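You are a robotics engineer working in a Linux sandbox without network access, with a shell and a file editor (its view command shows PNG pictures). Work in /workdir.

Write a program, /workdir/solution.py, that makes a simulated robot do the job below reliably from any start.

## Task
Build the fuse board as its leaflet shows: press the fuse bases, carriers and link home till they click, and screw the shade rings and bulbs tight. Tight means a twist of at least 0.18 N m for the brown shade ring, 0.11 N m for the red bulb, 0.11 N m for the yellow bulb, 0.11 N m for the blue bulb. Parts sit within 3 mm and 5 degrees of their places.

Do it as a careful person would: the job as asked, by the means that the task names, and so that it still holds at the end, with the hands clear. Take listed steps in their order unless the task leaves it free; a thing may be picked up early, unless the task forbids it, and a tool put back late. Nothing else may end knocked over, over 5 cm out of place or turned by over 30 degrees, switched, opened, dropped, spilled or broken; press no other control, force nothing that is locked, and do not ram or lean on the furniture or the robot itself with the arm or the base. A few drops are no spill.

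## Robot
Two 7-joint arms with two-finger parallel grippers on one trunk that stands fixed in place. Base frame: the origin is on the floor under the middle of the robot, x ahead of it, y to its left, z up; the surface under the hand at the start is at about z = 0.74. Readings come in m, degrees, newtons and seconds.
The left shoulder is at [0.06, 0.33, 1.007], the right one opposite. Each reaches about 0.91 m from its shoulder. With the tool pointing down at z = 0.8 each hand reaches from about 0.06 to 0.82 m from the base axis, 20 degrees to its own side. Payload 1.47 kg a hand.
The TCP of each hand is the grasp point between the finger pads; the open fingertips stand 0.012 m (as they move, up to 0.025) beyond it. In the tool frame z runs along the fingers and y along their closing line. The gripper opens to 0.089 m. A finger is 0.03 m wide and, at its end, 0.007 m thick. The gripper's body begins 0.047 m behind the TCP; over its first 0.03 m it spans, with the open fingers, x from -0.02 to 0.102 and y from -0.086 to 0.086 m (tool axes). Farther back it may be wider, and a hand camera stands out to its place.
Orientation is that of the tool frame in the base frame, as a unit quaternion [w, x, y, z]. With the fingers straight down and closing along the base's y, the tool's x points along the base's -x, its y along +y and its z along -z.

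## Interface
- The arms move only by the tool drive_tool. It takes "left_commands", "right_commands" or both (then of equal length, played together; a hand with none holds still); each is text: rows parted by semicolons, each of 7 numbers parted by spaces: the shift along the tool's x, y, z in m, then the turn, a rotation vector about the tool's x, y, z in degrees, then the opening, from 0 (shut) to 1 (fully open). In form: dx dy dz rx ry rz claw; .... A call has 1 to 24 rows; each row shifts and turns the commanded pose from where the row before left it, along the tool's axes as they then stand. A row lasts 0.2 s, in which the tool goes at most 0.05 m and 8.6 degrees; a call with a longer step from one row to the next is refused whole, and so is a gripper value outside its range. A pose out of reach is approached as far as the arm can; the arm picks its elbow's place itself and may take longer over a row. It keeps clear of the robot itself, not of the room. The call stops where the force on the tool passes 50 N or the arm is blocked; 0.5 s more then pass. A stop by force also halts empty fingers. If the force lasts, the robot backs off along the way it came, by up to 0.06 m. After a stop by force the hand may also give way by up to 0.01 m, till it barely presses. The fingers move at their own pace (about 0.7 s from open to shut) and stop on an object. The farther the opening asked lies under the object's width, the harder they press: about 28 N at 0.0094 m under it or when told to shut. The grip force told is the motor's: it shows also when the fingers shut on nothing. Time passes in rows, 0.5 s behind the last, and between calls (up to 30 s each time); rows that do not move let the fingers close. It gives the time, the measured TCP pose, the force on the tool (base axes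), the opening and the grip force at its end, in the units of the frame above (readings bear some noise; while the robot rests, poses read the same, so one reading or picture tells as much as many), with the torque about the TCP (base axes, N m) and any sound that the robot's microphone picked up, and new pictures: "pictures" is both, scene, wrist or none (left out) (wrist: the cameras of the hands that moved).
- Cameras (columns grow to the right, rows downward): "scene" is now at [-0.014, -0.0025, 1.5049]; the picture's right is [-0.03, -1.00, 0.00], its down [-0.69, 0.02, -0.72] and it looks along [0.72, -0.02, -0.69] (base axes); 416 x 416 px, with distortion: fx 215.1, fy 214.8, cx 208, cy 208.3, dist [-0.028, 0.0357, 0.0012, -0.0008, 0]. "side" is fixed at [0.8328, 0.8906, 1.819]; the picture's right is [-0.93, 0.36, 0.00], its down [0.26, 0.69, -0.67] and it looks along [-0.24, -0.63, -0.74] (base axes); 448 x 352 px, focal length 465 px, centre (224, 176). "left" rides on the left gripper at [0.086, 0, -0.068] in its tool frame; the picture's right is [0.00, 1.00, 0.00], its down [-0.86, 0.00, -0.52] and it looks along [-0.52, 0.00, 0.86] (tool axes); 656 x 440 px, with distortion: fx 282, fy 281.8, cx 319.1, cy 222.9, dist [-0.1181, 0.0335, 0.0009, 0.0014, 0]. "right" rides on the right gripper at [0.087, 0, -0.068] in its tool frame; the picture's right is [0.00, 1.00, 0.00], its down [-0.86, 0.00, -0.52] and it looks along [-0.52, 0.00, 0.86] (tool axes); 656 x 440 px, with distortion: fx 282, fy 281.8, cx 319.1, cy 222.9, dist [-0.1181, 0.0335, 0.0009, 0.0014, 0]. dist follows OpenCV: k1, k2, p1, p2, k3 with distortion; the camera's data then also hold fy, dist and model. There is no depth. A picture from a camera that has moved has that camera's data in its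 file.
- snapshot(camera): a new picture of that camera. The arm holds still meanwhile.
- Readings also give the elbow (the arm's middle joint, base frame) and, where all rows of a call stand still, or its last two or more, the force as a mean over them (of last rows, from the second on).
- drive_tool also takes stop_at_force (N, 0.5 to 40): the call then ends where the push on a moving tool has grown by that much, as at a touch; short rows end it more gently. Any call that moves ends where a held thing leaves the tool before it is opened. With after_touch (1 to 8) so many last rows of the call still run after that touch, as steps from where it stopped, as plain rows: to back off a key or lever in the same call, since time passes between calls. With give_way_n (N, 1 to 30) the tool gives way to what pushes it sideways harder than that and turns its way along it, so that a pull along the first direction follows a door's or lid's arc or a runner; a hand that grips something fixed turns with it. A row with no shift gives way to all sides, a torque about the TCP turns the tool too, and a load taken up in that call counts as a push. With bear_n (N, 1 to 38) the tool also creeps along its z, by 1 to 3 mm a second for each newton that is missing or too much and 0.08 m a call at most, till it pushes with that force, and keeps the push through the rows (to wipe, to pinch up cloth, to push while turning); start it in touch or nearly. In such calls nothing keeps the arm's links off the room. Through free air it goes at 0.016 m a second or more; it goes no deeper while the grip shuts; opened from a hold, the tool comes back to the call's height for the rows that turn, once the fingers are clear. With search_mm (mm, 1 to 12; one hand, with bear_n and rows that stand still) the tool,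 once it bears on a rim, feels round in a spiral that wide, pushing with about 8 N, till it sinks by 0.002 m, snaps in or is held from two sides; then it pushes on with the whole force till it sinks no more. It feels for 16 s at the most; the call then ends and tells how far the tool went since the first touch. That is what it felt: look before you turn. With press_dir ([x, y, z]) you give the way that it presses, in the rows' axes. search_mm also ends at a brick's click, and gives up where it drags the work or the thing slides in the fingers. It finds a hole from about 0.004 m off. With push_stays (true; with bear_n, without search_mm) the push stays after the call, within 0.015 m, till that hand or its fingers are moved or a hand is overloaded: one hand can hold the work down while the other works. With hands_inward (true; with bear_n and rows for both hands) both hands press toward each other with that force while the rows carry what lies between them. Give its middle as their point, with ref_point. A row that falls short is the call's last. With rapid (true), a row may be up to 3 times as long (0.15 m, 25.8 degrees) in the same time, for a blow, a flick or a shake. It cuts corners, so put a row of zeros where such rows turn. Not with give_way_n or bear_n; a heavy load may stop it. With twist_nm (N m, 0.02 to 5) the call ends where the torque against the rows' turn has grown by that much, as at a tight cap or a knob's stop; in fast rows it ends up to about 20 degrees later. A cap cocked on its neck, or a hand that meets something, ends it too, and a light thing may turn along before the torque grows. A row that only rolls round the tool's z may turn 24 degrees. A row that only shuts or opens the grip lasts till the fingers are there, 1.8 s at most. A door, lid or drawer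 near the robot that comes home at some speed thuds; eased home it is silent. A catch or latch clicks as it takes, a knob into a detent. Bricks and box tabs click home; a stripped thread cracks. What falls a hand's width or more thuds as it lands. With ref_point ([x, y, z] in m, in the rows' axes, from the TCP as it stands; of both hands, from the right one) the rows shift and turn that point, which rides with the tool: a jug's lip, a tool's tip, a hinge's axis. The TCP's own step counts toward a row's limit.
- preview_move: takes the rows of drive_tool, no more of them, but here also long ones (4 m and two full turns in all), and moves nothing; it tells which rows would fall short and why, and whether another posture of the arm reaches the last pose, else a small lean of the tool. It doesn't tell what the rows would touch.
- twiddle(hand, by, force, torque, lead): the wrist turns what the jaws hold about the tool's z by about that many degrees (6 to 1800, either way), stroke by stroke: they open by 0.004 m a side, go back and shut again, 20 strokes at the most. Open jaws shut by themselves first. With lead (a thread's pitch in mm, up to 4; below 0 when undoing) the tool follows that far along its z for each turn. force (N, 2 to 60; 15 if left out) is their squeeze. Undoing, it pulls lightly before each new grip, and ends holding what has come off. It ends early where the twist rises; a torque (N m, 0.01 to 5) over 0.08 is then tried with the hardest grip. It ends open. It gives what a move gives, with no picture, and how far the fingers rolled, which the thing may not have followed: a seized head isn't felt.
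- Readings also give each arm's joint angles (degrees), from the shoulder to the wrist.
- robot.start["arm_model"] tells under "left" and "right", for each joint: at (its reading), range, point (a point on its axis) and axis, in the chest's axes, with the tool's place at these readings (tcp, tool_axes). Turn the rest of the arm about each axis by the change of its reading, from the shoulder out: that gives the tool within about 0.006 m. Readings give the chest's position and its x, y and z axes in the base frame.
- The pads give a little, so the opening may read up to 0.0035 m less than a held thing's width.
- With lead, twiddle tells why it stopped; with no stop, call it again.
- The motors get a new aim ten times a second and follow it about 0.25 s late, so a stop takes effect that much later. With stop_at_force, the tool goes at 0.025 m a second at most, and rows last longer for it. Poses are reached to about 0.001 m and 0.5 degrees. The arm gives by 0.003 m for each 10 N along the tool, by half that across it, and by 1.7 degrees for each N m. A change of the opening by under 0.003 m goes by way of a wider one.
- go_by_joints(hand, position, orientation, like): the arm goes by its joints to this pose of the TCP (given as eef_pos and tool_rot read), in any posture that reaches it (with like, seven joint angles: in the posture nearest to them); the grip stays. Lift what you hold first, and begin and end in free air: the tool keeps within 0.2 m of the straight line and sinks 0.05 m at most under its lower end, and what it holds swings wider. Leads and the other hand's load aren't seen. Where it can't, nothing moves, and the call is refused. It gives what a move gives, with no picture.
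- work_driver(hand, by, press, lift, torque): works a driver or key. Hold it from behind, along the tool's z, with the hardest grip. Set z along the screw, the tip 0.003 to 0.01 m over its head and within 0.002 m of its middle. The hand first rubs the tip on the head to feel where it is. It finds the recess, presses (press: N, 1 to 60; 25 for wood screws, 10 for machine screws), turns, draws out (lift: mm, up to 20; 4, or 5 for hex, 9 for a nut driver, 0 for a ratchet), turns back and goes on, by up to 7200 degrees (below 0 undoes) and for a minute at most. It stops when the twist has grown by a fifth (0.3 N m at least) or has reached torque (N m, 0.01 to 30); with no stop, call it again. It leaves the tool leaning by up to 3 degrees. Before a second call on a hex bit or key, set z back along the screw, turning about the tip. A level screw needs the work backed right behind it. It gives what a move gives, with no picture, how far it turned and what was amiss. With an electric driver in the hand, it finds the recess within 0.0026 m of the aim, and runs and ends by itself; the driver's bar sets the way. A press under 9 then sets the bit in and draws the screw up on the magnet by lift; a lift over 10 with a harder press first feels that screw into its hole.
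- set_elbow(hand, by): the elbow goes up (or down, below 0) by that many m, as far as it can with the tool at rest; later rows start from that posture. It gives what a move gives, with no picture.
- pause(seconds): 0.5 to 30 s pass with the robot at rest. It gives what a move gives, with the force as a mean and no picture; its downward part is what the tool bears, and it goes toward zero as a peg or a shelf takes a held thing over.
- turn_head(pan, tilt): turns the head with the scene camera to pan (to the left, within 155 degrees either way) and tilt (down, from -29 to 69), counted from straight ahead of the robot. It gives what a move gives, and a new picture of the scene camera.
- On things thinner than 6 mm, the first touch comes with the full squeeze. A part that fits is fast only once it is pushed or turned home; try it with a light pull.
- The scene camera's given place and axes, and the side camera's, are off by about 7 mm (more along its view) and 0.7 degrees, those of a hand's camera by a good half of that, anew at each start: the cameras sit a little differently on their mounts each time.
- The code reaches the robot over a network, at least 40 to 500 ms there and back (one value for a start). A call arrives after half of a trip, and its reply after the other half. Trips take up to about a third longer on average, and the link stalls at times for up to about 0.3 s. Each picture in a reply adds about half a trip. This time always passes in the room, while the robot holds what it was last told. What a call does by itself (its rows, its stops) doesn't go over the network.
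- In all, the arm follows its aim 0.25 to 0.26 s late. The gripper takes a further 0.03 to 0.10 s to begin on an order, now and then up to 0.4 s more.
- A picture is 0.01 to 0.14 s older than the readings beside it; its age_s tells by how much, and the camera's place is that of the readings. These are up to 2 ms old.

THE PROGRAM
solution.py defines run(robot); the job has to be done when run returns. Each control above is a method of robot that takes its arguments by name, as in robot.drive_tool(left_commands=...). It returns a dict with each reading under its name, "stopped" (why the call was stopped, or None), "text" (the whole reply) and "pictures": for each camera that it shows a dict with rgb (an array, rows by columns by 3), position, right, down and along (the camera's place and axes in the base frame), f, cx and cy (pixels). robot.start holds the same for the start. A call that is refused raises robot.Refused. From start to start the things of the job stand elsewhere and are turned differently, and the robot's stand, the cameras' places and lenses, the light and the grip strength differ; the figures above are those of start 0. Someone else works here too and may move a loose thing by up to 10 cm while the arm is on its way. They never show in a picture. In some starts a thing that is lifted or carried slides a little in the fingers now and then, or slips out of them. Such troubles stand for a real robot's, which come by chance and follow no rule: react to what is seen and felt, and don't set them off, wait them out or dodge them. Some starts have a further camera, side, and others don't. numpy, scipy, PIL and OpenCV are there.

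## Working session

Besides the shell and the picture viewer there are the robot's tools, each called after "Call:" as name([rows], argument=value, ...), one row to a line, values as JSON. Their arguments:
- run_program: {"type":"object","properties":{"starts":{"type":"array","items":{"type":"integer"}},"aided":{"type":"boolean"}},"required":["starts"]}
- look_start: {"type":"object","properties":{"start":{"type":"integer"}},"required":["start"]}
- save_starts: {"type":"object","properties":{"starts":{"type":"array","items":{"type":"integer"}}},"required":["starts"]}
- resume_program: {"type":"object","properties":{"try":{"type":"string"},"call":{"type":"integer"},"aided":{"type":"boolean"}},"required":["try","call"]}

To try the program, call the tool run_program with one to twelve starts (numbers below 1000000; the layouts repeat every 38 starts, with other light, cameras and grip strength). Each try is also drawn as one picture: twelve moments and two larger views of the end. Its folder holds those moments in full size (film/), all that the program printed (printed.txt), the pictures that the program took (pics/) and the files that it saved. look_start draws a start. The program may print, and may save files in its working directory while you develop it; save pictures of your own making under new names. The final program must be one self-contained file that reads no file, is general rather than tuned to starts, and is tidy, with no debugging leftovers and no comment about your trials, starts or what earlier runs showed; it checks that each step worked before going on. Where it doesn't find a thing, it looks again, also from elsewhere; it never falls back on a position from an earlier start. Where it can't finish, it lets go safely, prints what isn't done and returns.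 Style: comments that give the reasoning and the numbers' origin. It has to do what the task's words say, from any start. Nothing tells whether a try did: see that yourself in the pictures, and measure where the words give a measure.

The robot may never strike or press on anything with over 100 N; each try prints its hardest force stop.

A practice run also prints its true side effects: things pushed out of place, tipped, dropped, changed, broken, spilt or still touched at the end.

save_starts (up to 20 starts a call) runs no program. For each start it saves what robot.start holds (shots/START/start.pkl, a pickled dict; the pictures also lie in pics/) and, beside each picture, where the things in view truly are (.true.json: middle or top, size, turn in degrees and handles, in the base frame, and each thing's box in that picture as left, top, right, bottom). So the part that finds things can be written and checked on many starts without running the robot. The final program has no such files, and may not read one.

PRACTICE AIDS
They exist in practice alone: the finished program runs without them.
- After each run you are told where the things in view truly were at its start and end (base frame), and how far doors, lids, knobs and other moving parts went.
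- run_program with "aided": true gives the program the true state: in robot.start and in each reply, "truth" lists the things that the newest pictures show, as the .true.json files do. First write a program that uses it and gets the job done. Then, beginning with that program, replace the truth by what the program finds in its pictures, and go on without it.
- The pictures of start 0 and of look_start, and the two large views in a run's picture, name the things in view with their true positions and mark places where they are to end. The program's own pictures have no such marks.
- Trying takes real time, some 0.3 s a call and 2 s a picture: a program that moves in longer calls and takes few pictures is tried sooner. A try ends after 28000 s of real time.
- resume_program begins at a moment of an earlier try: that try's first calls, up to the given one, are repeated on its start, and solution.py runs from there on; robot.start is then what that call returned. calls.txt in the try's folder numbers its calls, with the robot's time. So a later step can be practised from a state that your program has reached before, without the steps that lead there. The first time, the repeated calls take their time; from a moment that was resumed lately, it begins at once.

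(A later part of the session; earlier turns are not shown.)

```bash
cd /workdir && cat src/m8_job.py src/x_debug.py
```

```text
# ---------------------------------------------------------------- the job

WHOLE_BENCH = -350, 250, -530, 425, -45, 55
SURVEY = {'left': [(-170, 20), (-170, 180), (-170, 340), (-30, 380), (-30, 220), (110, 360), (110, 210), (110, 50)],
          'right': [(-210, -80), (-210, -250), (-190, -410), (-60, -250), (-50, -420), (100, -420), (100, -270), (110, -110)]}
PATIENCE = 40  # steps allowed for a stage, which takes 3 to 10 if nothing goes wrong
SQUEEZE = 10.0  # asking for a gap this far under the part's width gives the full grip


class Job:
    def __init__(self, robot):
        self.robot, self.reading = robot, robot.start
        self.arms = [Arm(self, 'left'), Arm(self, 'right')]
        self.kinds, self.parts, self.leads, self.board = kit(), [], [], None
        self.patience, self.daring = PATIENCE, 0.0
        self.angles = itertools.cycle([(0, 0, 280), (-100, 0, 220), (-30, 90, 220), (-30, -90, 220)])

    def call(self, name, **arguments):
        reply = getattr(self.robot, name)(**arguments)
        if 'left_eef_pos' in reply:
            self.reading = reply
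        return reply

    def other(self, arm):
        return self.arms[1 - self.arms.index(arm)]

    def on_board(self, *point):
        return moved(self.board, np.array([point], float))[0]

    def terrain(self, *without):
        return Terrain(self.board, [part for part in self.parts if part not in without], self.daring)

    def bench(self):
        return Terrain(self.board, [part for part in self.parts if part.home is not None])

    def nearest_arm(self, point):
        return min(self.arms, key=lambda arm: length(arm.chain.shoulder - point))

    # ------------------------------------------------------------ looking

    def calibrate(self, scene):
        """Finds the board, and both hand cameras' mounts, from pictures taken with the wrist turned all round.
        The head's picture gives the first guess; the bench puts the board within 220 mm of the point given."""
        self.board = shift(origin(spot_board(View(scene), np.array([620, 0, 782]), 220, 4)[1]))
        for arm in self.arms:
            arm.mount = CAMERA
            arm.tuck()
        views = []
        for arm, side in zip(self.arms, (1, -1)):
            self.other(arm).park(self.terrain())
            for (x, y), wrist in (((-70, 0), 120), ((0, 90), 40), ((40, 10), -40), ((-60, -60), -120)):
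                views.append(arm.look(self.on_board(-15, 20 * side, 0), np.array([x, y * side, 225]), self.terrain(), wrist))
                if len(views) == 1:
                    self.board = spot_board(views[0], origin(self.board), 60, 2)[1]
            self.board, share = fit_board(views, self.board, (12, 9, 6, 4, 3, 2), self.terrain(), self.arms[:len(views) // 4])
        if share < 0.6:
            raise Trouble('the board was not found')
        return views

    def look_at(self, arm, spots, offsets):
        terrain, views = self.terrain(), []
        self.other(arm).park(terrain)
        for spot, offset in itertools.product(spots, offsets):
            try:
                views.append(arm.look(spot, np.array(offset), terrain))
            except Trouble as trouble:
                print(f'One picture left out: {trouble}')
        return views

    def missing(self):
        return [kind for kind in self.kinds for _ in kind.homes[sum(part.kind is kind for part in self.parts):]]

    def free_homes(self, kind):
        return [home for home in kind.homes if not any(part.home is home for part in self.parts)]

    def follow_board(self, views, arms=()):
        """The board shifts by a millimetre or so within its stops whenever something is pressed into it."""
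        board, share = fit_board(views, self.board, (5, 3, 2, 2), self.terrain(), arms)
        self.note('board', share, origin(inv(self.board) @ board), turn_of(inv(self.board) @ board)[2])
        if share > 0.5:
            self.board = board
        for part in self.parts:
            if part.home is not None:
                part.pose = self.board @ part.home

    def lose(self, part):
        self.parts.remove(part)
        self.leads.append(part)

    def take_stock(self, views, box):
        """Checks the loose parts in a box of the board's frame against new pictures, and seeks the missing."""
        bench = self.bench()
        for view in views:
            view.classify(bench)
        for part in list(self.parts):
            place = origin(inv(self.board) @ part.pose)
            if part.home is None and np.all((place > box[0::2]) & (place < box[1::2])):
                if len(good_views(views, part.kind.shape, part.pose, bench)) > 1:
                    if examine(part.kind, part.pose, views, bench).quality < 0.75 * part.quality:
                        self.note('gone', part.kind.name)
                        self.lose(part)
        for part in search(self.missing(), views, box, bench, self.parts, self.leads):
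            self.note('found', part.kind.name, part.quality, origin(part.pose), lean(part.pose))
            self.parts.append(part)
            for home in self.free_homes(part.kind):
                if sits_over(part.kind, inv(self.board) @ part.pose, home, part.kind.thread + (5 if part.kind.stage < 2 else 1.5)):
                    part.home, part.pose, part.fast = home, self.board @ home, part.kind.stage == 2

    def survey(self, views=()):
        """Looks over the whole bench, from another angle each time, and adds a second round if need be.
        The first survey sees the board from far apart, which settles the cameras' roll."""
        views, uncalibrated = list(views), self.arms if views else ()
        for _ in range(2):
            self.patience -= 3
            offset = next(self.angles)
            for arm in self.arms[::-1]:
                views += self.look_at(arm, [self.on_board(x, y, MAT_TOP) for x, y in SURVEY[arm.name]], [offset])
            self.follow_board(views, uncalibrated)
            self.take_stock(views, np.array(WHOLE_BENCH))
            for lead in {lead.kind: lead for lead in self.leads}.values():
                if lead.kind in self.missing():
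                    self.seek_near(lead)
            if not self.missing():
                return

    def seek_near(self, lead):
        """Looks closely, from four sides, at a place and as far round it as someone may have moved a part."""
        x, y, _ = origin(inv(self.board) @ lead.pose)
        spot = self.on_board(x, y, MAT_TOP)
        views = self.look_at(self.nearest_arm(spot), [spot], [(-90, 0, 260), (0, 90, 260), (40, 0, 270), (0, -90, 260)])
        if lead in self.parts:
            self.lose(lead)
        self.take_stock(views, np.array([x - 160, x + 160, y - 160, y + 160, -45, 100]))

    def look_again(self, part):
        """Seeks a part near its last place, and then everywhere."""
        self.seek_near(part)
        if part.kind in self.missing():
            self.survey()
        for found in self.parts:
            found.unmoved |= found.kind is part.kind and max(difference(part.kind, found.pose, part.pose)) < 3

    def confirm(self, part, view):
        """Checks in a close picture that a part still lies where it did, and refines its place.
        Edges decide, as the glossy parts mirror their surroundings when they are seen at a slant."""
        swing = 0 if part.kind.shape.round and lean(part.pose) < 10 else 10
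        pose, score = relocate(part.kind.shape, part.pose, view, self.terrain(part), (9, 9, 0, 0, 0, swing), (2, 2, 0.2, 0.4, 0.4, 2))
        self.note('confirm', score, difference(part.kind, pose, part.pose))
        if score > 0.4:
            part.pose = pose
        elif not part.unmoved:
            raise Trouble(f'the {part.kind.name} is not where it was')

    def measure_grip(self, arm, terrain):
        """Finds how the part sits in the hand. It can only have slid along the pads or turned on them.
        The fingers hide much of it, so a slide is believed on less evidence once the part has missed its place."""
        view, expected, axes = arm.picture(), arm.pose @ inv(arm.hold), arm.pose[:3, :3]
        spreads = (0.6, 0.4, 0.6, 1.5, 1.5, 1.5) if arm.part.kind.stage == 4 else (0.6, 0.1, 0.6, 0.1, 1.2, 0.1)  # a globe may sit any way
        margin = 0.03 if arm.missed else 0.22 if arm.part.kind.perches else 0.12  # the black link hardly shows between black fingers
        pose, score = relocate(arm.part.kind.shape, expected, view, terrain, (12, 0, 12, 0, 21, 0), spreads, axes, margin)
        self.note('grip', score, (origin(pose) - origin(expected)) @ axes, turn_of(pose @ inv(expected)) @ axes)
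        if score > 0.3:
            arm.grip['tool'] = inv(pose) @ arm.pose

    def inspect(self, arm, part):
        """Checks in a picture that a part sits at the right height in its place."""
        view = arm.look(origin(part.pose) * (1, 0.7, 1), np.array([-130, 0, 190]), self.terrain())
        self.follow_board([view])
        pose, score = relocate(part.kind.shape, part.pose, view, self.terrain(part), (0, 0, 24, 0, 0, 0), (0.1, 0.1, 2, 0.5, 0.5, 0.5))
        self.note('seat', score, origin(pose) - origin(part.pose), lean(pose))
        if part.kind.stage >= 2 and (score < 0.3 or length(origin(pose - part.pose)) > 2.8):  # for the others the click tells
            part.home, part.fast, part.doubtful = None, False, True
            raise Trouble(f'the {part.kind.name} does not look seated')

    # ------------------------------------------------------------ handling

    def pick(self, move):
        arm, part, width, terrain = move.arm, move.part, move.grip['width'][0], self.terrain()
        self.note('move', part.kind.name, arm.name, width, 180 - lean(part.pose @ move.approach), 180 - lean(move.grip['tool'][0]), move.home is None, move.cost, self.daring)
        openings = np.minimum(width + np.array([SPARE, 10, 13, 16]), FULL_GAP)
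        roomy = terrain.finger_room(part.pose @ move.approach, np.minimum(openings + 3, FULL_GAP)) > 0
        opening = openings[roomy].max(initial=openings[0])
        self.other(arm).park(terrain)
        arm.set_gap(opening)
        arm.go(part.pose @ move.approach @ shift(-BACK * Z), terrain)
        part.doubtful = True
        self.confirm(part, arm.picture())
        tool = part.pose @ move.approach
        arm.slide(tool @ shift((10 - BACK) * Z))
        if not arm.slide(tool, 4, stop_at_force=6):
            arm.set_gap(width - SQUEEZE)
            self.note('gap', arm.gap - width)
            if -3.5 < arm.gap - width < 2.5:  # the pads give by up to 3.5 mm
                arm.part, arm.grip, arm.missed, part.doubtful = part, move.grip, False, False
                if not arm.slide(shift(30 * Z) @ tool, 5, stop_at_force=10):
                    return
                arm.part, part.doubtful = None, True
        arm.shunned.append(tool)
        arm.set_gap(opening)
        arm.back_off()
        raise Trouble(f'the fingers did not get hold of the {part.kind.name}')

    def bring(self, move):
        """Carries the held part over its target, and returns the tool's pose there. The part
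        may slide in the fingers on the way, so its place in the hand is measured on arrival."""
        arm, kind, terrain = move.arm, move.part.kind, self.terrain(move.part)
        target, rise = (move.target, 30) if move.home is None else (shift(kind.thread * Z) @ move.target, kind.entry - kind.thread + 15)
        for _ in range(3):
            if move.home is None:
                costs = grip_costs([arm], kind, arm.grip, target, rise, terrain)[0, 0]
            else:
                costs = home_costs([arm], kind, arm.grip, move.target, terrain)[0, 0]
            if np.isinf(costs).all():
                raise Trouble(f'the {kind.name} has slid too far in the fingers')
            turned, before = target @ kind.symmetry[np.argmin(costs)], arm.hold.copy()
            arm.go(shift(rise * Z) @ turned @ before, terrain)
            self.measure_grip(arm, terrain)
            if max(np.divide(difference(kind, inv(arm.hold), inv(before)), (2.5, 4))) < 1:
                return turned @ arm.hold
        arm.shunned.append(turned @ arm.hold)
        raise Trouble(f'the {kind.name} keeps sliding in the fingers')

    def set_down(self, move):
        arm, part, tool = move.arm, move.part, self.bring(move)
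        arm.slide(shift(5 * Z) @ tool, 4, stop_at_force=4) or arm.lower(25, 0.6, 2.5)
        self.note('down', origin(arm.pose) - origin(tool))
        steady = abs(lean(part.kind.stances) - lean(move.target)).min() < 3
        part.pose, part.doubtful = move.target, not steady or length(origin(arm.pose - tool)) > 4
        arm.let_go()

    def insert(self, move):
        """Lowers the part into its place, feeling for the hole where it meets a rim, and presses it till it clicks."""
        arm, part, kind, tool = move.arm, move.part, move.part.kind, self.bring(move)
        depth, snaps, arm.clicked = kind.entry - kind.thread, kind.stage < 2, False
        within = lambda top: -4 < (arm.pose - tool)[2, 3] < top
        arm.slide(shift((depth + 2.5) * Z) @ tool, 3, stop_at_force=4) or arm.lower(depth + 15, 0.8, 3 if snaps else 2)
        self.note('lowered', origin(arm.pose) - origin(tool), arm.read('wrist_force'))
        if not (arm.clicked or within(depth - 2 if snaps else 3)):
            arm.feel_for_hole(12 if snaps else 4)
            self.note('searched', origin(arm.pose) - origin(tool), arm.clicked)
        if snaps and within(depth - 2):
            arm.press()
        seated = arm.clicked if snaps else within(4 if kind.thread else 16)  # from 16 mm a dome is round its tube, and drops home
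        if not seated:
            arm.shunned.append(tool)
            arm.missed = True
            if not arm.slide(shift((depth + 15) * Z) @ tool, 2, stop_at_force=15):  # one that sticks stays where it is
                raise Trouble(f'the {kind.name} did not go in')
        if kind.thread:
            self.start_thread(arm, origin(move.target))
        part.home, part.pose, part.fast = move.home, move.target, seated if snaps else not kind.thread
        arm.let_go()
        if part.fast:
            self.inspect(arm, part)

    def press_home(self, part):
        """Presses with shut fingers on a part that is in its place, but has not clicked or has come loose."""
        terrain = self.terrain()
        top = origin(part.pose) - terrain.above(origin(part.pose)[None], 2)[0] * Z
        arm, tool = plan_press(self.arms, part, top + 8 * Z, terrain)
        self.other(arm).park(terrain)
        arm.set_gap(0)
        arm.go(tool, terrain)
        arm.clicked = False
        arm.lower(20, 0.8, 3)
        arm.press()
        part.fast = arm.clicked or abs(arm.pose[2, 3] - tool[2, 3] + 8) < 2  # no click, if it was home already
        self.note('press_home', part.kind.name, arm.clicked, origin(arm.pose - tool))
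        if not part.fast:
            part.home, part.doubtful = None, True
        arm.back_off()

    # ------------------------------------------------------------ screwing

    def stroke(self, arm, poses):
        """Turns the gripped part through poses 7.5 degrees apart, following the thread down (the leads
        are 2 and 4 mm). True if the twist rose; a running thread takes up to 0.1 N m."""
        drop = np.arange(1, len(poses) + 1)[:, None] * 7.5 * 3 / 360 * Z
        return arm.drive(list(shift(-drop) @ poses), twist_nm=0.15)

    def twist(self, arm, centre):
        """The torque with which the part resists being turned clockwise, about its own axis."""
        lever = (origin(arm.pose) - centre) / 1000
        return (arm.read('torque') + np.cross(lever, arm.read('wrist_force')))[2]

    def start_thread(self, arm, centre):
        terrain = self.terrain(arm.part)
        poses = turn_about(centre, Z, -7.5 * np.arange(1, 17)) @ arm.pose
        free = np.isfinite(arm.postures(poses, terrain)[1]) & (terrain.palm_room(poses) > 0)
        free &= terrain.finger_room(poses, arm.grip['width'][0] + SPARE) > 0
        count = max(np.argmin(np.r_[free, False]), 4)
        self.note('start', count, self.stroke(arm, poses[:count]), self.twist(arm, centre), arm.read('wrist_force'))

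    def screw(self, part):
        """Turns the part stroke by stroke until it resists with 0.25 N m more than the twist asked."""
        kind, centre = part.kind, origin(part.pose)
        width = kind.grips['width'][0]
        arm, poses = plan_strokes(self.arms, part, self.terrain(part))
        self.note('strokes', arm.name, len(poses), 180 - lean(poses[0]))
        terrain = self.terrain()
        self.other(arm).park(terrain)
        arm.set_gap(width + 12)
        arm.go(poses[0] @ shift(-BACK * Z), terrain)
        amiss, turned = arm.slide(poses[0], 4, stop_at_force=8), 0.0
        while not (amiss or part.fast):
            arm.set_gap(width - SQUEEZE)
            slack = self.twist(arm, centre)
            amiss = abs(arm.gap - width) > 4 or turned > 1800  # a whole thread takes 1200 degrees at most
            if not amiss and self.stroke(arm, poses[1:]):
                twists = [self.twist(arm, centre)]
                for _ in range(12):
                    arm.slide(turn_about(centre, Z, -1.5) @ arm.commanded)
                    twists.append(self.twist(arm, centre))
                    part.fast = twists[-1] > kind.twist + 0.25
                    if part.fast:
                        break
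                self.note('twists', turned, slack, np.array(twists), arm.read('wrist_force'))
            done = np.argmin(length(turn_of(inv(arm.pose) @ poses)))
            turned += max(7.5 * done, 45)
            arm.set_gap(width + 12)
            if not (amiss or part.fast):
                arm.drive(poses[:max(done, 1)][::-1])
        self.note('turned', turned, arm.gap)
        arm.back_off()
        if amiss:
            part.home, part.doubtful = None, True
            arm.shunned.append(poses[0])
            raise Trouble(f'the {kind.name} did not get tight')
        self.inspect(arm, part)

    # ------------------------------------------------------------ order of work

    def choose(self, stage, loose):
        """The next move of a stage: in the leaflet's order, with as few set-downs as can be.
        Parts that have fallen on the board go first, then those nearest to it."""
        loose = sorted(loose, key=lambda part: (part.pose[2, 3] < self.board[2, 3], length(origin(part.pose - self.board))))
        for kind in [kind for kind in self.kinds if kind.stage == stage]:
            for home, limit, part in itertools.product(self.free_homes(kind), (SET_DOWN, np.inf), loose):
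                move = part.kind is kind and plan_move(self.arms, part, self.board, home, self.terrain(part), limit)
                if move:
                    return move

    def make_room(self, stage, loose):
        """A move that takes away the nearest neighbour of a part that the fingers cannot get at."""
        pairs = [(length(origin(part.pose - other.pose)), other) for part in loose if part.kind.stage == stage
                 for other in loose if other is not part]
        for distance, other in sorted(pairs, key=lambda pair: pair[0]):
            move = distance < 110 and plan_move(self.arms, other, self.board, None, self.terrain(other))
            if move:
                return move

    def advance(self, stage):
        """Does the next thing that a stage needs."""
        for arm in self.arms:
            if arm.part:
                arm.part.pose = arm.pose @ inv(arm.hold)
                move = self.choose(stage, [arm.part]) or plan_move(self.arms, arm.part, self.board, None, self.terrain(arm.part))
                self.note('replan', move and move.home is None, move and move.cost)
                return self.deliver(move) if move else arm.put_away()
        for part in self.parts:
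            if part.doubtful:
                return self.look_again(part)
        for part in self.parts:
            if part.home is not None and not part.fast:
                return self.screw(part) if part.kind.thread else self.press_home(part)
        loose = [part for part in self.parts if part.home is None]
        for self.daring in (0.0, 1.5, 3.0):  # the approach stops at a touch, so a tight spot may be tried
            move = self.choose(stage, loose) or (self.daring and self.make_room(stage, loose))
            if move:
                self.pick(move)
                return self.deliver(move)
        for part in loose:
            if part.kind.stage == stage:
                self.lose(part)
        self.survey()

    def deliver(self, move):
        (self.set_down if move.home is None else self.insert)(move)

    def undone(self, stage=len(STAGES)):
        """The names of the parts that are not fast yet, up to a stage."""
        return [kind.name for kind in self.kinds if kind.stage <= stage
                for _ in kind.homes[sum(part.kind is kind and part.fast for part in self.parts):]]

    def find_things(self):
        scene = self.robot.start['pictures']['scene']
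        for tilt in (45, 55, 35):
            try:
                return self.survey(self.calibrate(scene))
            except Trouble as trouble:
                print(f'Looking again: {trouble}')
                scene = self.call('turn_head', pan=0, tilt=tilt)['pictures']['scene']
        raise Trouble('the board was not found')

    def build(self):
        self.find_things()
        for stage in range(len(STAGES)):
            self.patience = PATIENCE
            while self.undone(stage):
                self.patience -= 1
                if self.patience < 0:
                    raise Trouble(f'no way was found to finish the {STAGES[stage]}')
                try:
                    self.advance(stage)
                except (Trouble, self.robot.Refused) as trouble:
                    print(f'Trying again: {trouble}')

    def withdraw(self):
        for arm in sorted(self.arms, key=lambda arm: arm.part is None):
            try:
                if arm.part:
                    arm.put_away()
                arm.park(self.terrain())
            except (Trouble, self.robot.Refused) as trouble:
                print(f'The {arm.name} arm stays where it is: {trouble}')


def run(robot):
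    job = Job(robot)
    try:
        job.build()
    except (Trouble, robot.Refused) as trouble:
        print(f'Giving up: {trouble}')
    job.withdraw()
    print(f'Not done: {", ".join(job.undone())}' if job.undone() else 'The fuse board is built.')

import time, pickle, traceback
np.set_printoptions(suppress=True, precision=2, linewidth=200)
LOG = []
def fmt(v):
    if isinstance(v, (float, np.floating)): return f'{v:.2f}'
    if isinstance(v, tuple): return '(' + ' '.join(map(fmt, v)) + ')'
    return str(v)
def note(self, *values):
    LOG.append(f"{self.ncalls} " + ' '.join(map(fmt, values)))
    open('notes.txt', 'a').write(LOG[-1] + '\n')
Job.note, Job.ncalls = note, 0
_call = Job.call
def call(self, name, **kw):
    try:
        reply = _call(self, name, **kw)
    except self.robot.Refused as e:
        self.note('REFUSED', name, str(e)[:200]); raise
    self.ncalls += 1
    open('replies.txt', 'a').write(f"{self.ncalls} {name} { {k: v for k, v in kw.items() if 'commands' not in k and k not in ('position', 'orientation', 'like')} } " + ' | '.join(l for l in reply['text'].split('\n') if not l.startswith(('left_', 'right_', 'chest', 'head ')))[:400] + '\n')
    if self.ncalls > 1700: raise SystemError('too long')
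    if reply['stopped'] and 'stop_at_force' not in kw and 'search_mm' not in kw and 'twist_nm' not in kw: self.note('STOP', name, reply['stopped'])
    for w in ('thud', 'crack', 'heard: pop'):
        if w in reply['text']: self.note('HEARD', w)
    return reply
Job.call = call
def dump(self, name):
    pickle.dump(dict(board=self.board, mounts=[a.mount for a in self.arms], colours=[getattr(a, 'table_colour', None) for a in self.arms], n=self.ncalls,
        parts=[(p.kind.name, p.pose, p.quality, None if p.home is None else [h is p.home for h in p.kind.homes].index(True), p.fast, p.doubtful) for p in self.parts]), open(name, 'wb'))
_advance = Job.advance
def advance(self, *a):
    if not any(arm.part for arm in self.arms): dump(self, f'state{self.ncalls}.pk')
    return _advance(self, *a)
Job.advance = advance
_print = print
def print(*a):
    open('notes.txt', 'a').write('PRINT ' + ' '.join(map(str, a)) + '\n')
def restore(job, run, n, start):
    D = pickle.load(open(f'/workdir/runs/{run}_start{start}/state{n}.pk', 'rb')); K = {k.name: k for k in job.kinds}
    job.board, job.ncalls = D['board'], D['n']
    for a, m, c in zip(job.arms, D['mounts'], D['colours']): a.mount, a.table_colour = m, c
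    for name, pose, q, h, fast, *more in D['parts']:
        job.parts.append(Part(K[name], pose, q)); job.parts[-1].fast = fast; job.parts[-1].doubtful = any(more)
        if h is not None: job.parts[-1].home = K[name].homes[h]
    job.find_things = lambda: None
def run(robot):
    if robot.start.get('time_s', 1) > 0 or 'scene' not in robot.start.get('pictures', {}):
        r, s, n = open('/workdir/tmp/resume.txt').read().split()
        now = robot.start; robot.start = pickle.load(open(f'/workdir/shots/{s}/start.pkl', 'rb'))
        job = Job(robot); job.reading = now
        if 'left_eef_pos' not in now: job.call('pause', seconds=0.5)
        for a in job.arms: a.opening = a.gap
        restore(job, r, n, s)
    else:
        job = Job(robot)
    try:
        job.build(); job.withdraw()
    except Exception:
        print(traceback.format_exc()[-900:])
    import resource
    for p in (print, _print): p('fast', sum(p.fast for p in job.parts), 'calls', job.ncalls, 'cpu', round(time.process_time()), 'MB', resource.getrusage(0).ru_maxrss // 1000, 'troubles', sum('Trying again' in l for l in open('notes.txt')))
_picture = Arm.picture
def picture(self):
    v = _picture(self); self.job.last_view = v
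    v.n = self.job.ncalls; v.truth = self.job.truth
    pickle.dump(dict(hand=self.name, tool=v.tool, gap=v.gap, mount=self.mount, truth=self.job.truth, board=self.job.board,
        held=self.part and (self.part.kind.name, self.hold), parts=[(p.kind.name, p.pose, p.home is not None) for p in self.job.parts], colour=getattr(self, 'table_colour', None),
        pic=dict(png=cv2.imencode('.png', v.rgb)[1], f=v.focal[0], fy=v.focal[1], cx=v.centre[0], cy=v.centre[1], dist=v.distortion)), open(f'v{v.n}.pk', 'wb'))
    return v
Arm.picture = picture
_call2 = Job.call
def call2(self, name, **kw):
    reply = _call2(self, name, **kw); self.truth = reply.get('truth'); return reply
Job.call = call2
_drive = Arm.drive
def drive(self, poses, *a, **k):
    p0 = self.pose; r = _drive(self, poses, *a, **k)
    open('replies.txt', 'a').write(f"      way {origin(poses[-1]) - origin(p0)} n {len(poses)} err {origin(self.pose) - origin(poses[-1])} {turn_of(self.pose @ inv(poses[-1]))} F {self.read('wrist_force')} T {self.read('torque')} gap {self.gap:.1f}\n")
    return r
Arm.drive = drive
```

```bash
cd /workdir && cat src/m7_plan.py; cat tmp/p3.py tmp/r3.py; cat tmp/tr.sh; cat mk.sh
```

```text
# ---------------------------------------------------------------- planning grips and routes

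BACK = 50.0  # the empty hand comes in and leaves along its fingers, from this far
SPARE = 7.0  # the least that the hand opens beyond a part's width
SET_DOWN = 4.0  # its cost, on a scale where a slant of 35 degrees or a pad a quarter bare costs 1
GRIP = np.dtype([('tool', float, (4, 4)), ('width', float), ('cost', float)])


def grips_on(shape, axis, box):
    """The ways to close the pads on two opposite faces of a box, as the tool's pose in the part's frame."""
    low, high = box[0::2], box[1::2]
    width, frame = abs(axis) @ (high - low), shift((low + high) / 2)
    ahead = X if axis[2] else -Z
    frame[:3, :3] = np.column_stack([np.cross(axis, ahead), axis, ahead])
    face = low + (high - low) * grid(*[[0.5] if along else np.arange(0.04, 1, 0.083) for along in axis])
    area, end = np.prod(high - low) / width, tip(width)
    proud = shape.skin[abs((shape.skin - origin(frame)) @ axis) > width / 2 + 0.8][::5]
    reach = 35 if axis[2] and len(proud) else 15  # a plate's rim is only pinched to get the part out of a corner
    found = []
    for angle, side in grid(np.arange(-180, 180, 10), (-12, -9, -5, 0, 5, 9, 12) if shape.round else np.arange(-reach, reach + 1, 5)):
        tools = frame @ turn(Y, angle) @ shift(side * X + np.outer(np.arange(-12, 14, 1.0) - end, Z))
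        x, _, z = np.moveaxis(moved(inv(tools), face), -1, 0)
        on_pad = (abs(x) < PAD_HALF_WIDTH - 1) & (z < end - 1) & (z > end - PAD_LENGTH)
        cover = np.minimum(on_pad.mean(1) * max(area / 300, 1), 1)  # 300 mm2 hold as well as the whole pad
        lever = length((on_pad @ face / np.maximum(on_pad.sum(1), 1)[:, None])[:, :2])
        cover[(on_pad * (end - z)).max(1) < 5.5] = 0
        x, _, z = np.moveaxis(moved(inv(tools), proud), -1, 0)
        in_the_way = ((abs(x) < PAD_HALF_WIDTH + 2) & (z < end + 1.7)).any(1) | (moved(inv(tools), shape.hull)[..., 2] < -40).any(1)
        usable = np.flatnonzero((cover > (0.55 if shape.round else 0.35 if reach < 20 else 0.1)) & ~in_the_way & (lever < reach))
        if len(usable):  # from the shallowest grip that holds to the shallowest that covers most
            for i in np.unique(np.linspace(usable[0], usable[np.argmax(cover[usable])], 3).round().astype(int) if reach < 20 else usable[-1]):
                found.append((tools[i], width, 4 * (1 - cover[i]) + lever[i] / 8 + abs(side) / 45 + (width > 80) + (reach > 20)))
    return np.array(found, GRIP)


def grip_costs(arms, kind, grips, pose, rise, terrain):
    """The cost of each grip on a part at `pose`, by arm, grip and symmetry; inf where the hand cannot get
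    there, come in along its fingers, and raise the part by `rise`."""
    tools = (pose @ kind.symmetry @ grips['tool'][:, None]).reshape(-1, 4, 4)
    slant, width = 180 - lean(tools), np.repeat(grips['width'], len(kind.symmetry))
    opening, back = np.minimum(width + SPARE, FULL_GAP), shift(-BACK * Z)
    at = np.flatnonzero(slant < 67)
    for room in (lambda: terrain.finger_room(tools[at], width[at]), lambda: terrain.finger_room(tools[at], opening[at]),
                 lambda: terrain.palm_room(tools[at]), lambda: terrain.palm_room(tools[at] @ back),
                 lambda: terrain.finger_room(tools[at] @ back, opening[at])):
        at = at[room() > 0]
    costs = np.full((len(arms), len(tools)), np.inf)
    if len(at):
        cramped = np.clip(1 - terrain.finger_room(tools[at], opening[at], 7) / 2, 0, 1.5)
        ends = np.concatenate([tools[at], tools[at] @ back, shift(rise * Z) @ tools[at]])
        for arm, cost in zip(arms, costs):
            joints, strain = (np.array(np.split(values, 3)) for values in arm.postures(ends, terrain))
            smooth = np.ptp(joints, axis=0).max(1) < 45
            cost[at] = np.where(smooth, (slant[at] / 35) ** 2 + cramped + 1.5 * strain.max(0), np.inf)
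    return costs.reshape(len(arms), len(grips), -1)


def home_costs(arms, kind, grips, home, terrain):
    """The same for fitting the part. A thread is started with the grip that brought the part, so that
    grip has to be free to turn on clockwise by three steps of the symmetry, 45 degrees."""
    costs = grip_costs(arms, kind, grips, shift(kind.thread * Z) @ home, kind.entry - kind.thread + 15, terrain)
    return np.max([np.roll(costs, steps, -1) for steps in range(4 if kind.thread else 1)], 0)


def free_poses(kind, stances, terrain):
    """Poses in which the part can be set down: on clear, level spots in front of and between the arms."""
    heights, board = terrain.heights[0], inv(terrain.to_board)
    spots = grid(np.arange(-310, 120, 10), np.arange(-380, 381, 10), (TABLE_TOP, MAT_TOP))
    points = moved(board, spots)
    clear = np.zeros(len(spots))
    for level in (TABLE_TOP, MAT_TOP):
        room = cv2.distanceTransform(np.uint8(heights == level), cv2.DIST_L2, 5)
        clear += room[terrain.cells(points)[0]] * (spots[:, 2] == level)
    worth = np.minimum(clear, 80) - 1000 * (clear < length(kind.shape.hull[:, :2]).max() + 12)
    chosen = {np.argmax(worth - 0.2 * length(points[:, :2] - (430, y))) for y in (-150, 0, 150)}
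    poses = [board @ perch for perch in kind.perches]
    for stance, spot in itertools.product(stances, sorted(chosen)):
        yaws = [0] if kind.shape.round and lean(stance) < 1 else np.arange(0, 360, 30)
        height = -moved(stance, kind.shape.hull)[:, 2].min()
        poses += list(shift(points[spot] + height * Z) @ turn(Z, yaws) @ stance)
    return np.array(poses)


class Move:
    """One pick and place; `target` is the part's pose at a home, or one to set it down in."""

    def __init__(self, arm, part, approach, grip, target, home, cost):
        self.arm, self.part, self.approach, self.grip = arm, part, approach, grip
        self.target, self.home, self.cost = target, home, cost


def pick_costs(arms, part, terrain):
    """The costs of picking a part, and the turns of it that they refer to. A lying carrier that is
    pinched by the plate's upper rim rolls into line with the pads, so those may come at it askew."""
    kind, grips = part.kind, part.kind.grips
    turns, extras = [np.eye(4)], [grips['cost']]
    if kind.stage == 1 and lean(part.pose) > 80:
        side = np.sign(part.pose[2, 0])
        rim = side * kind.shape.boxes[0, 1], 0, kind.shape.boxes[0, 4:].mean()
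        for angle in (14, 28):
            turns.append(turn_about(rim, Y, side * angle))
            extras.append(np.where(grips['width'] < 9, grips['cost'] + angle / 28, np.inf))
    costs = [grip_costs(arms, kind, grips, part.pose @ askew, 30, terrain) + extra[:, None] for askew, extra in zip(turns, extras)]
    return np.concatenate(costs, -1), np.concatenate([askew @ kind.symmetry for askew in turns])


def plan_move(arms, part, board, home, terrain, limit=np.inf):
    """The first move of the cheapest way to a home (or, with no home, to anywhere free), by up to three
    set-downs; None if there is none under the limit. A part in a hand starts with that grip."""
    kind, grips = part.kind, part.kind.grips
    holding = np.array([arm.part is part for arm in arms])
    if holding.any():
        grips = np.r_[arms[holding.argmax()].grip, grips]
        picks, turns = np.full((len(arms), len(grips), 1), np.inf), kind.symmetry
        picks[holding, 0] = 0
    else:
        picks, turns = pick_costs(arms, part, terrain)
    first = picks.min(-1)
    if np.isinf(first).all():
        return None
    last = first + np.inf if home is None else home_costs(arms, kind, grips, board @ home, terrain).min(-1)
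    targets, totals = [None if home is None else board @ home], (first + last)[None]
    if min(totals.min(), limit) > SET_DOWN:
        as_it_is = [shift(-origin(part.pose)) @ part.pose] * bool(home is None or kind.oddness(part.pose) > 0.9)
        stops = free_poses(kind, [*kind.stances, *as_it_is], terrain)
        costs = np.array([grip_costs(arms, kind, grips, stop, 30, terrain).min(-1) for stop in stops])
        rest = lean(stops) / 30 if home is None else (costs + last + grips['cost']).min((1, 2))
        for _ in range(2):
            onward = (costs + rest[:, None, None]).min(0) + grips['cost'] + SET_DOWN
            rest = np.minimum(rest, (costs + onward).min((1, 2)))
        rest += SET_DOWN + length(origin(stops) - origin(part.pose)) / 500
        targets, totals = targets + list(stops), np.concatenate([totals, first + costs + rest[:, None, None]])
    if not totals.min() < limit:
        return None
    target, arm, index = np.unravel_index(totals.argmin(), totals.shape)
    approach = turns[picks[arm, index].argmin()] @ grips['tool'][index]
    return Move(arms[arm], part, approach, grips[[index]], targets[target], None if target else home, totals.min())


def plan_press(arms, part, point, terrain):
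    """An arm, and a tool pose in which the lowest edge of its shut fingertips is at a point over a part."""
    slants = np.arange(-30, 31, 10)
    tools = turn(Y, 180 - slants) @ shift(-np.outer(PAD_HALF_WIDTH * np.sign(slants), X) - tip(0) * Z)
    tools = (turn(Z, [0, 90])[:, None] @ tools).reshape(-1, 4, 4)
    pose = shift(point - origin(part.pose)) @ part.pose
    costs = grip_costs(arms, part.kind, np.array([(tool, 0, 0) for tool in tools], GRIP), pose, 0, terrain)
    if np.isinf(costs).all():
        raise Trouble(f'no room to press the {part.kind.name}')
    arm, index, turned = np.unravel_index(costs.argmin(), costs.shape)
    return arms[arm], pose @ part.kind.symmetry[turned] @ tools[index]


def plan_strokes(arms, part, terrain):
    """An arm, and tool poses 7.5 degrees apart, for a clockwise stroke on a ring or bulb. Where the arm is
    too short for an upright tool, the tool leans, and the part touches the pads near their low corner.
    That corner has to clear the dome under a ring, and lies 10 mm under the middle of a bulb's glass."""
    width, corner = part.kind.grips['width'][0], -3.4 if part.kind.stage == 3 else GLOBE[2] - 10
    best = np.inf, None, None
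    for arm, slant in itertools.product(arms, (0, 8, -8, 15, -15, 22, -22, 28, -28)):
        touch = 9 * np.sign(slant) * X + tip(width) * Z
        tool = shift((corner + 6 * np.sin(np.radians(abs(slant)))) * Z) @ turn(Y, 180 - slant) @ shift(-touch)
        poses = shift(origin(part.pose)) @ turn(Z, -7.5 * np.arange(72)) @ tool
        joints, strain = arm.postures(poses, terrain)
        strain += arm.postures(poses @ shift(-BACK * Z), terrain)[1] / 2
        strain[(terrain.finger_room(poses, width + 12) < 0) | (terrain.palm_room(poses) < 0)] = np.inf
        for first, count in itertools.product(range(48), (7, 10, 13, 17, 21)):
            cost = strain[first:first + count].max() + abs(slant) / 25 + 25 / count
            if cost < best[0] and abs(np.diff(joints[first:first + count], axis=0)).max() < 25:
                best = cost, arm, poses[first:first + count]
    if best[1] is None:
        raise Trouble(f'no room to turn the {part.kind.name}')
    return best[1:]
exec(open('tmp/lib.py').read()); exec(open('tmp/ld.py').read()); exec(open('tmp/fake.py').read())
K=kit(); KN={k.name:k for k in K}
def setup(run,s,n):
    D=pickle.load(open(f'runs/{run}_start{s}/state{n}.pk','rb')); parts=[]
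    for name,pose,q,h,fast,*m in D['parts']:
        p=Part(KN[name],pose,q); p.home=None if h is None else p.kind.homes[h]; p.fast=fast; parts.append(p)
    job=types.SimpleNamespace(reading=Fake(s).start); arms=[Arm(job,"left"),Arm(job,"right")]; job.other=lambda a:arms[1-arms.index(a)]
    return D['board'],parts,arms
def chain(arms,p,board,h,ter):
    txt=''; p=Part(p.kind,p.pose)
    for it in range(5):
        m=plan_move(arms,p,board,h,ter)
        if not m: return txt+f' NONE(l{lean(p.pose):.0f} {origin(inv(board)@p.pose).round()})'
        txt+=f" {m.arm.name[0]}{m.grip[0][1]:.0f}/{180-lean(p.pose@m.approach):.0f}>{180-lean(m.grip[0][0]):.0f}/{m.cost:.1f}"; p.pose=m.target
        if m.home is not None: break
    return txt
if __name__=='__main__' and sys.argv[1:2]==['x']:
    for n in (145,2184):
        board,parts,arms=setup('023',5,n); p=[q for q in parts if q.kind.name=='neutral link'][0]; ter=Terrain(board,[q for q in parts if q is not p])
        print(origin(inv(board)@p.pose),p.pose[:3,:3].round(2)); c=pick_costs(arms,p,ter)[0].min(-1); g=p.kind.grips
        for w in np.unique(g['width']): print(w,(g['width']==w).sum(),np.isfinite(c[:,g['width']==w]).sum(1),c[:,g['width']==w].min(1))
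        print(chain(arms,p,board,p.kind.homes[0],ter))
exec(open('tmp/p3.py').read().split("if __name__")[0])
board,parts,arms=setup('024',4,80); ter=Terrain(board,parts); job=arms[0].job; job.reading=dict(job.reading)
def put(a,j,t=None):
    t=a.chain.forward(j)[0] if t is None else t
    job.reading[a.name+'_joint angles']=list(j); job.reading[a.name+'_eef_pos']=(origin(t)/1000).tolist(); job.reading[a.name+'_tool_rot']=quaternion(t)
def rooms(self,start,end,terrain,points):
    count = int(abs(end - start).max() / 6 + abs(end - start)[:4].max()) + 3
    tools, housings = self.chain.forward(np.linspace(start, end, count))
    other = self.job.other(self)
    apart = length(np.concatenate([moved(tools, points[::8]), housings], 1)[:, :, None] - other.bodies(other.joints)).min((1, 2))
    rooms = np.array([terrain.travel_room(tools, points), terrain.arm_room(housings), apart - 125])
    print(start.round(),end.round(),rooms.min(1).round(),rooms[:,0].round(),rooms[:,-1].round())
    return np.all(rooms.min(1) >= np.minimum(rooms[:, [0, -1]].min(1) - 1, 0))
Arm.leg_is_clear=rooms
for a,j in ((arms[1],[ 93,56,-34,57,0,91,160]),(arms[0],[32,39,-45,146,-83,-85,9])):
    put(job.other(a),np.r_[PARKED,0]); put(a,np.array(j,float)); a.leg=lambda *x,**k: print('LEG')
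    for c,q in a.stopovers(a.pose,ter): print(c,q.round())
    L=[]
    try: a.park(ter)
    except Trouble: print('fail')
for d in runs/$1_start*; do echo "== $d $(grep -c ' move ' $d/notes.txt) moves"; grep -E "PRINT|HEARD|STOP|REFUSED|press_home|replan| gone " $d/notes.txt | grep -v "PRINT fast" | cut -c1-130 | uniq -c | head -${2:-12}; done
#!/bin/bash
# usage: mk.sh main-part   -> tmp/lib.py (modules) and solution.py (modules + main part)
cd /workdir; cat src/m*.py > tmp/lib.py; cat tmp/lib.py $@ > solution.py
```

```bash
cd /workdir && cat runs/028_start26/notes.txt | head -70 | cut -c1-200; sed -n 1,5p runs/028_start26/calls.txt; sed -n 140,160p runs/028_start26/calls.txt | cut -c1-420; grep -E "^(14[0-9]|15[0-7]) " runs/028_start26/replies.txt | cut -c1-400; ls runs/028_start26 | head -30
```

```text
80 board 0.93 [-0.02  0.11 -0.01] 0.10
80 found large fuse base 0.85 [512.91 287.38 767.93] 0.00
80 found red bulb 0.87 [ 571.11 -209.76  789.93] 0.00
80 found yellow bulb 0.82 [ 643.2  -199.84  789.53] 0.00
80 found blue bulb 0.82 [732.02 -57.24 789.32] 0.00
80 found large fuse carrier 0.76 [634.8  303.01 772.84] 4.49
80 found small fuse base 0.68 [498.68 348.27 763.27] 0.00
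80 found medium fuse carrier 0.79 [527.72 209.29 771.13] 0.00
80 found lamp dome 0.76 [ 449.61 -414.86  758.94] 13.98
80 found lamp dome 0.78 [398.8   76.05 752.32] 0.00
80 found lamp dome 0.77 [ 406.89 -166.98  752.58] 0.00
80 found neutral link 0.69 [409.9  297.11 751.1 ] 104.80
80 found shade ring 0.79 [ 545.36 -332.96  758.9 ] 0.00
80 found shade ring 0.76 [ 447.12 -256.16  758.95] 0.00
80 found shade ring 0.74 [ 596.91 -455.06  746.91] 0.00
80 found medium fuse base 0.80 [435.56 160.18 763.54] 24.11
80 found small fuse carrier 0.70 [742.11 271.42 768.41] 40.50
80 move large fuse base left 40.00 0.00 0.00 False 0.04 0.00
84 confirm 0.85 (0.32 0.20)
87 gap -0.10
93 grip 0.74 [0.37 0.05 0.42] [ 0.01 -0.13  0.01]
95 lowered [0.28 0.16 1.83] [-0.2 -0.2 -0.9]
96 pressed 18 [537.7 110.3 824.3] True [0.  0.2 1.1]
102 board 0.99 [-0.53  0.    0.  ] 0.01
102 seat 0.76 [-0.03 -0.01  0.2 ] 0.39
102 move medium fuse base left 70.00 7.69 20.00 False 0.50 0.00
106 confirm 0.76 (0.21 0.23)
109 gap -0.10
114 grip 0.60 [-1.15  0.08 -0.43] [-0.05  0.83  0.04]
116 lowered [ 0.55 -0.68  2.01] [0.  0.4 0.7]
117 pressed 18 [537.8  19.6 814.3] True [-0.7 -0.4  0. ]
122 board 0.83 [0.22 0.4  0.  ] 0.14
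122 seat 0.78 [-0.02 -0.    0.46] 0.26
122 move small fuse base left 56.00 0.00 0.00 False 0.01 0.00
126 confirm 0.77 (0.30 0.20)
129 gap -0.10
134 grip 0.80 [-0.24  0.    0.75] [ 0.02 -0.36 -0.02]
136 lowered [ 0.63 -0.15  1.67] [0.6 0.6 0.6]
137 pressed 18 [538.  -64.  814.2] True [ 0.6 -0.3  1.2]
142 board 0.75 [ 0.1  -0.07  0.  ] -0.13
142 seat 0.74 [-0.01  0.02  0.27] 0.24
142 move neutral link right 33.80 4.84 100.00 True 14.74 0.00
146 STOP go_by_joints stopped (right hand): the force on the tool passed its limit at 52 N (the readings are from after the stop); the commanded pose is now the measured one
PRINT Trying again: the right arm did not get through
146 move neutral link right 33.80 4.84 100.00 True 14.74 0.00
148 STOP go_by_joints stopped (right hand): the force on the tool passed its limit at 64 N (the readings are from after the stop); the commanded pose is now the measured one
PRINT Trying again: the right arm did not get through
148 move neutral link right 33.80 4.84 100.00 True 14.74 0.00
153 confirm 0.03 (0.00 0.00)
PRINT Trying again: the neutral link is not where it was
PRINT Trying again: the right arm did not get through
156 STOP go_by_joints stopped (right hand): the held thing left the tool; the commanded pose is now the measured one
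PRINT Trying again: the right arm did not get through
169 gone medium fuse carrier
169 found neutral link 0.70 [342.32 317.97 751.44] 104.47
169 move neutral link right 52.00 5.17 100.00 True 13.39 0.00
176 confirm 0.53 (0.85 0.05)
179 gap 0.30
185 grip 0.31 [-0.65  0.02  0.07] [-0.    1.61  0.  ]
186 down [-0.09 -0.53  5.08]
200 gone red bulb
200 gone yellow bulb
200 gone lamp dome
200 gone shade ring
200 found neutral link 0.50 [ 543.11 -122.57  813.93] 105.01
200 found shade ring 0.58 [ 419.51 -294.71  759.39] 0.00
200 move neutral link left 33.80 65.01 40.00 False 6.46 0.00
206 confirm 0.63 (0.42 0.12)
209 HEARD heard: pop
209 gap 1.50
1 7.1 s go_by_joints
2 10.2 s go_by_joints
3 11.5 s go_by_joints
4 13.0 s go_by_joints
5 15.8 s go_by_joints
140 239.7 s go_by_joints
141 240.8 s pause
142 240.9 s snapshot
143 246.8 s go_by_joints
144 248.0 s drive_tool
145 251.3 s go_by_joints
146 252.5 s go_by_joints
147 256.3 s drive_tool
148 257.6 s go_by_joints
149 261.9 s drive_tool
150 262.8 s go_by_joints
151 264.0 s go_by_joints
152 265.1 s pause
153 265.3 s snapshot
154 266.4 s go_by_joints
155 267.8 s go_by_joints
156 269.1 s go_by_joints
157 272.2 s go_by_joints
158 274.2 s go_by_joints
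159 275.3 s pause
160 275.4 s snapshot
140 go_by_joints {'hand': 'left'} time_s: 239.7
141 pause {'seconds': 0.5} time_s: 240.8
142 snapshot {'camera': 'left'} taken
143 go_by_joints {'hand': 'left'} time_s: 246.8
144 drive_tool {} time_s: 248.0 | right joints allow a turn about the tool's z of: [210.0, -210.0]
145 go_by_joints {'hand': 'right'} time_s: 251.3
146 go_by_joints {'hand': 'right'} time_s: 252.5 | stops so far: 1, the hardest at 52 N | stopped (right hand): the force on the tool passed its limit at 52 N (the readings are from after the stop); the commanded pose is now the measured one
147 drive_tool {} time_s: 256.3 | right joints allow a turn about the tool's z of: [190.0, -180.0] | stops so far: 1, the hardest at 52 N
148 go_by_joints {'hand': 'right'} time_s: 257.6 | stops so far: 2, the hardest at 64 N | stopped (right hand): the force on the tool passed its limit at 64 N (the readings are from after the stop); the commanded pose is now the measured one
149 drive_tool {} time_s: 261.9 | right joints allow a turn about the tool's z of: [190.0, -180.0] | stops so far: 2, the hardest at 64 N
150 go_by_joints {'hand': 'right'} time_s: 262.8 | stops so far: 2, the hardest at 64 N
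151 go_by_joints {'hand': 'right'} time_s: 264.0 | stops so far: 2, the hardest at 64 N
152 pause {'seconds': 0.5} time_s: 265.1 | stops so far: 2, the hardest at 64 N
153 snapshot {'camera': 'right'} taken
154 go_by_joints {'hand': 'right'} time_s: 266.4 | stops so far: 2, the hardest at 64 N
155 go_by_joints {'hand': 'right'} time_s: 267.8 | stops so far: 2, the hardest at 64 N
156 go_by_joints {'hand': 'right'} time_s: 269.1 | stops so far: 2, the hardest at 64 N | stopped (right hand): the held thing left the tool; the commanded pose is now the measured one
157 go_by_joints {'hand': 'right'} time_s: 272.2 | stops so far: 2, the hardest at 64 N
calls.txt
film
film.png
notes.txt
pics
printed.txt
replies.txt
solution.py
state102.pk
state1093.pk
state122.pk
state142.pk
state146.pk
state148.pk
state153.pk
state155.pk
state156.pk
state169.pk
state188.pk
state200.pk
state221.pk
state228.pk
state476.pk
state689.pk
state80.pk
state890.pk
v1001.pk
v1004.pk
v1007.pk
v1010.pk
```

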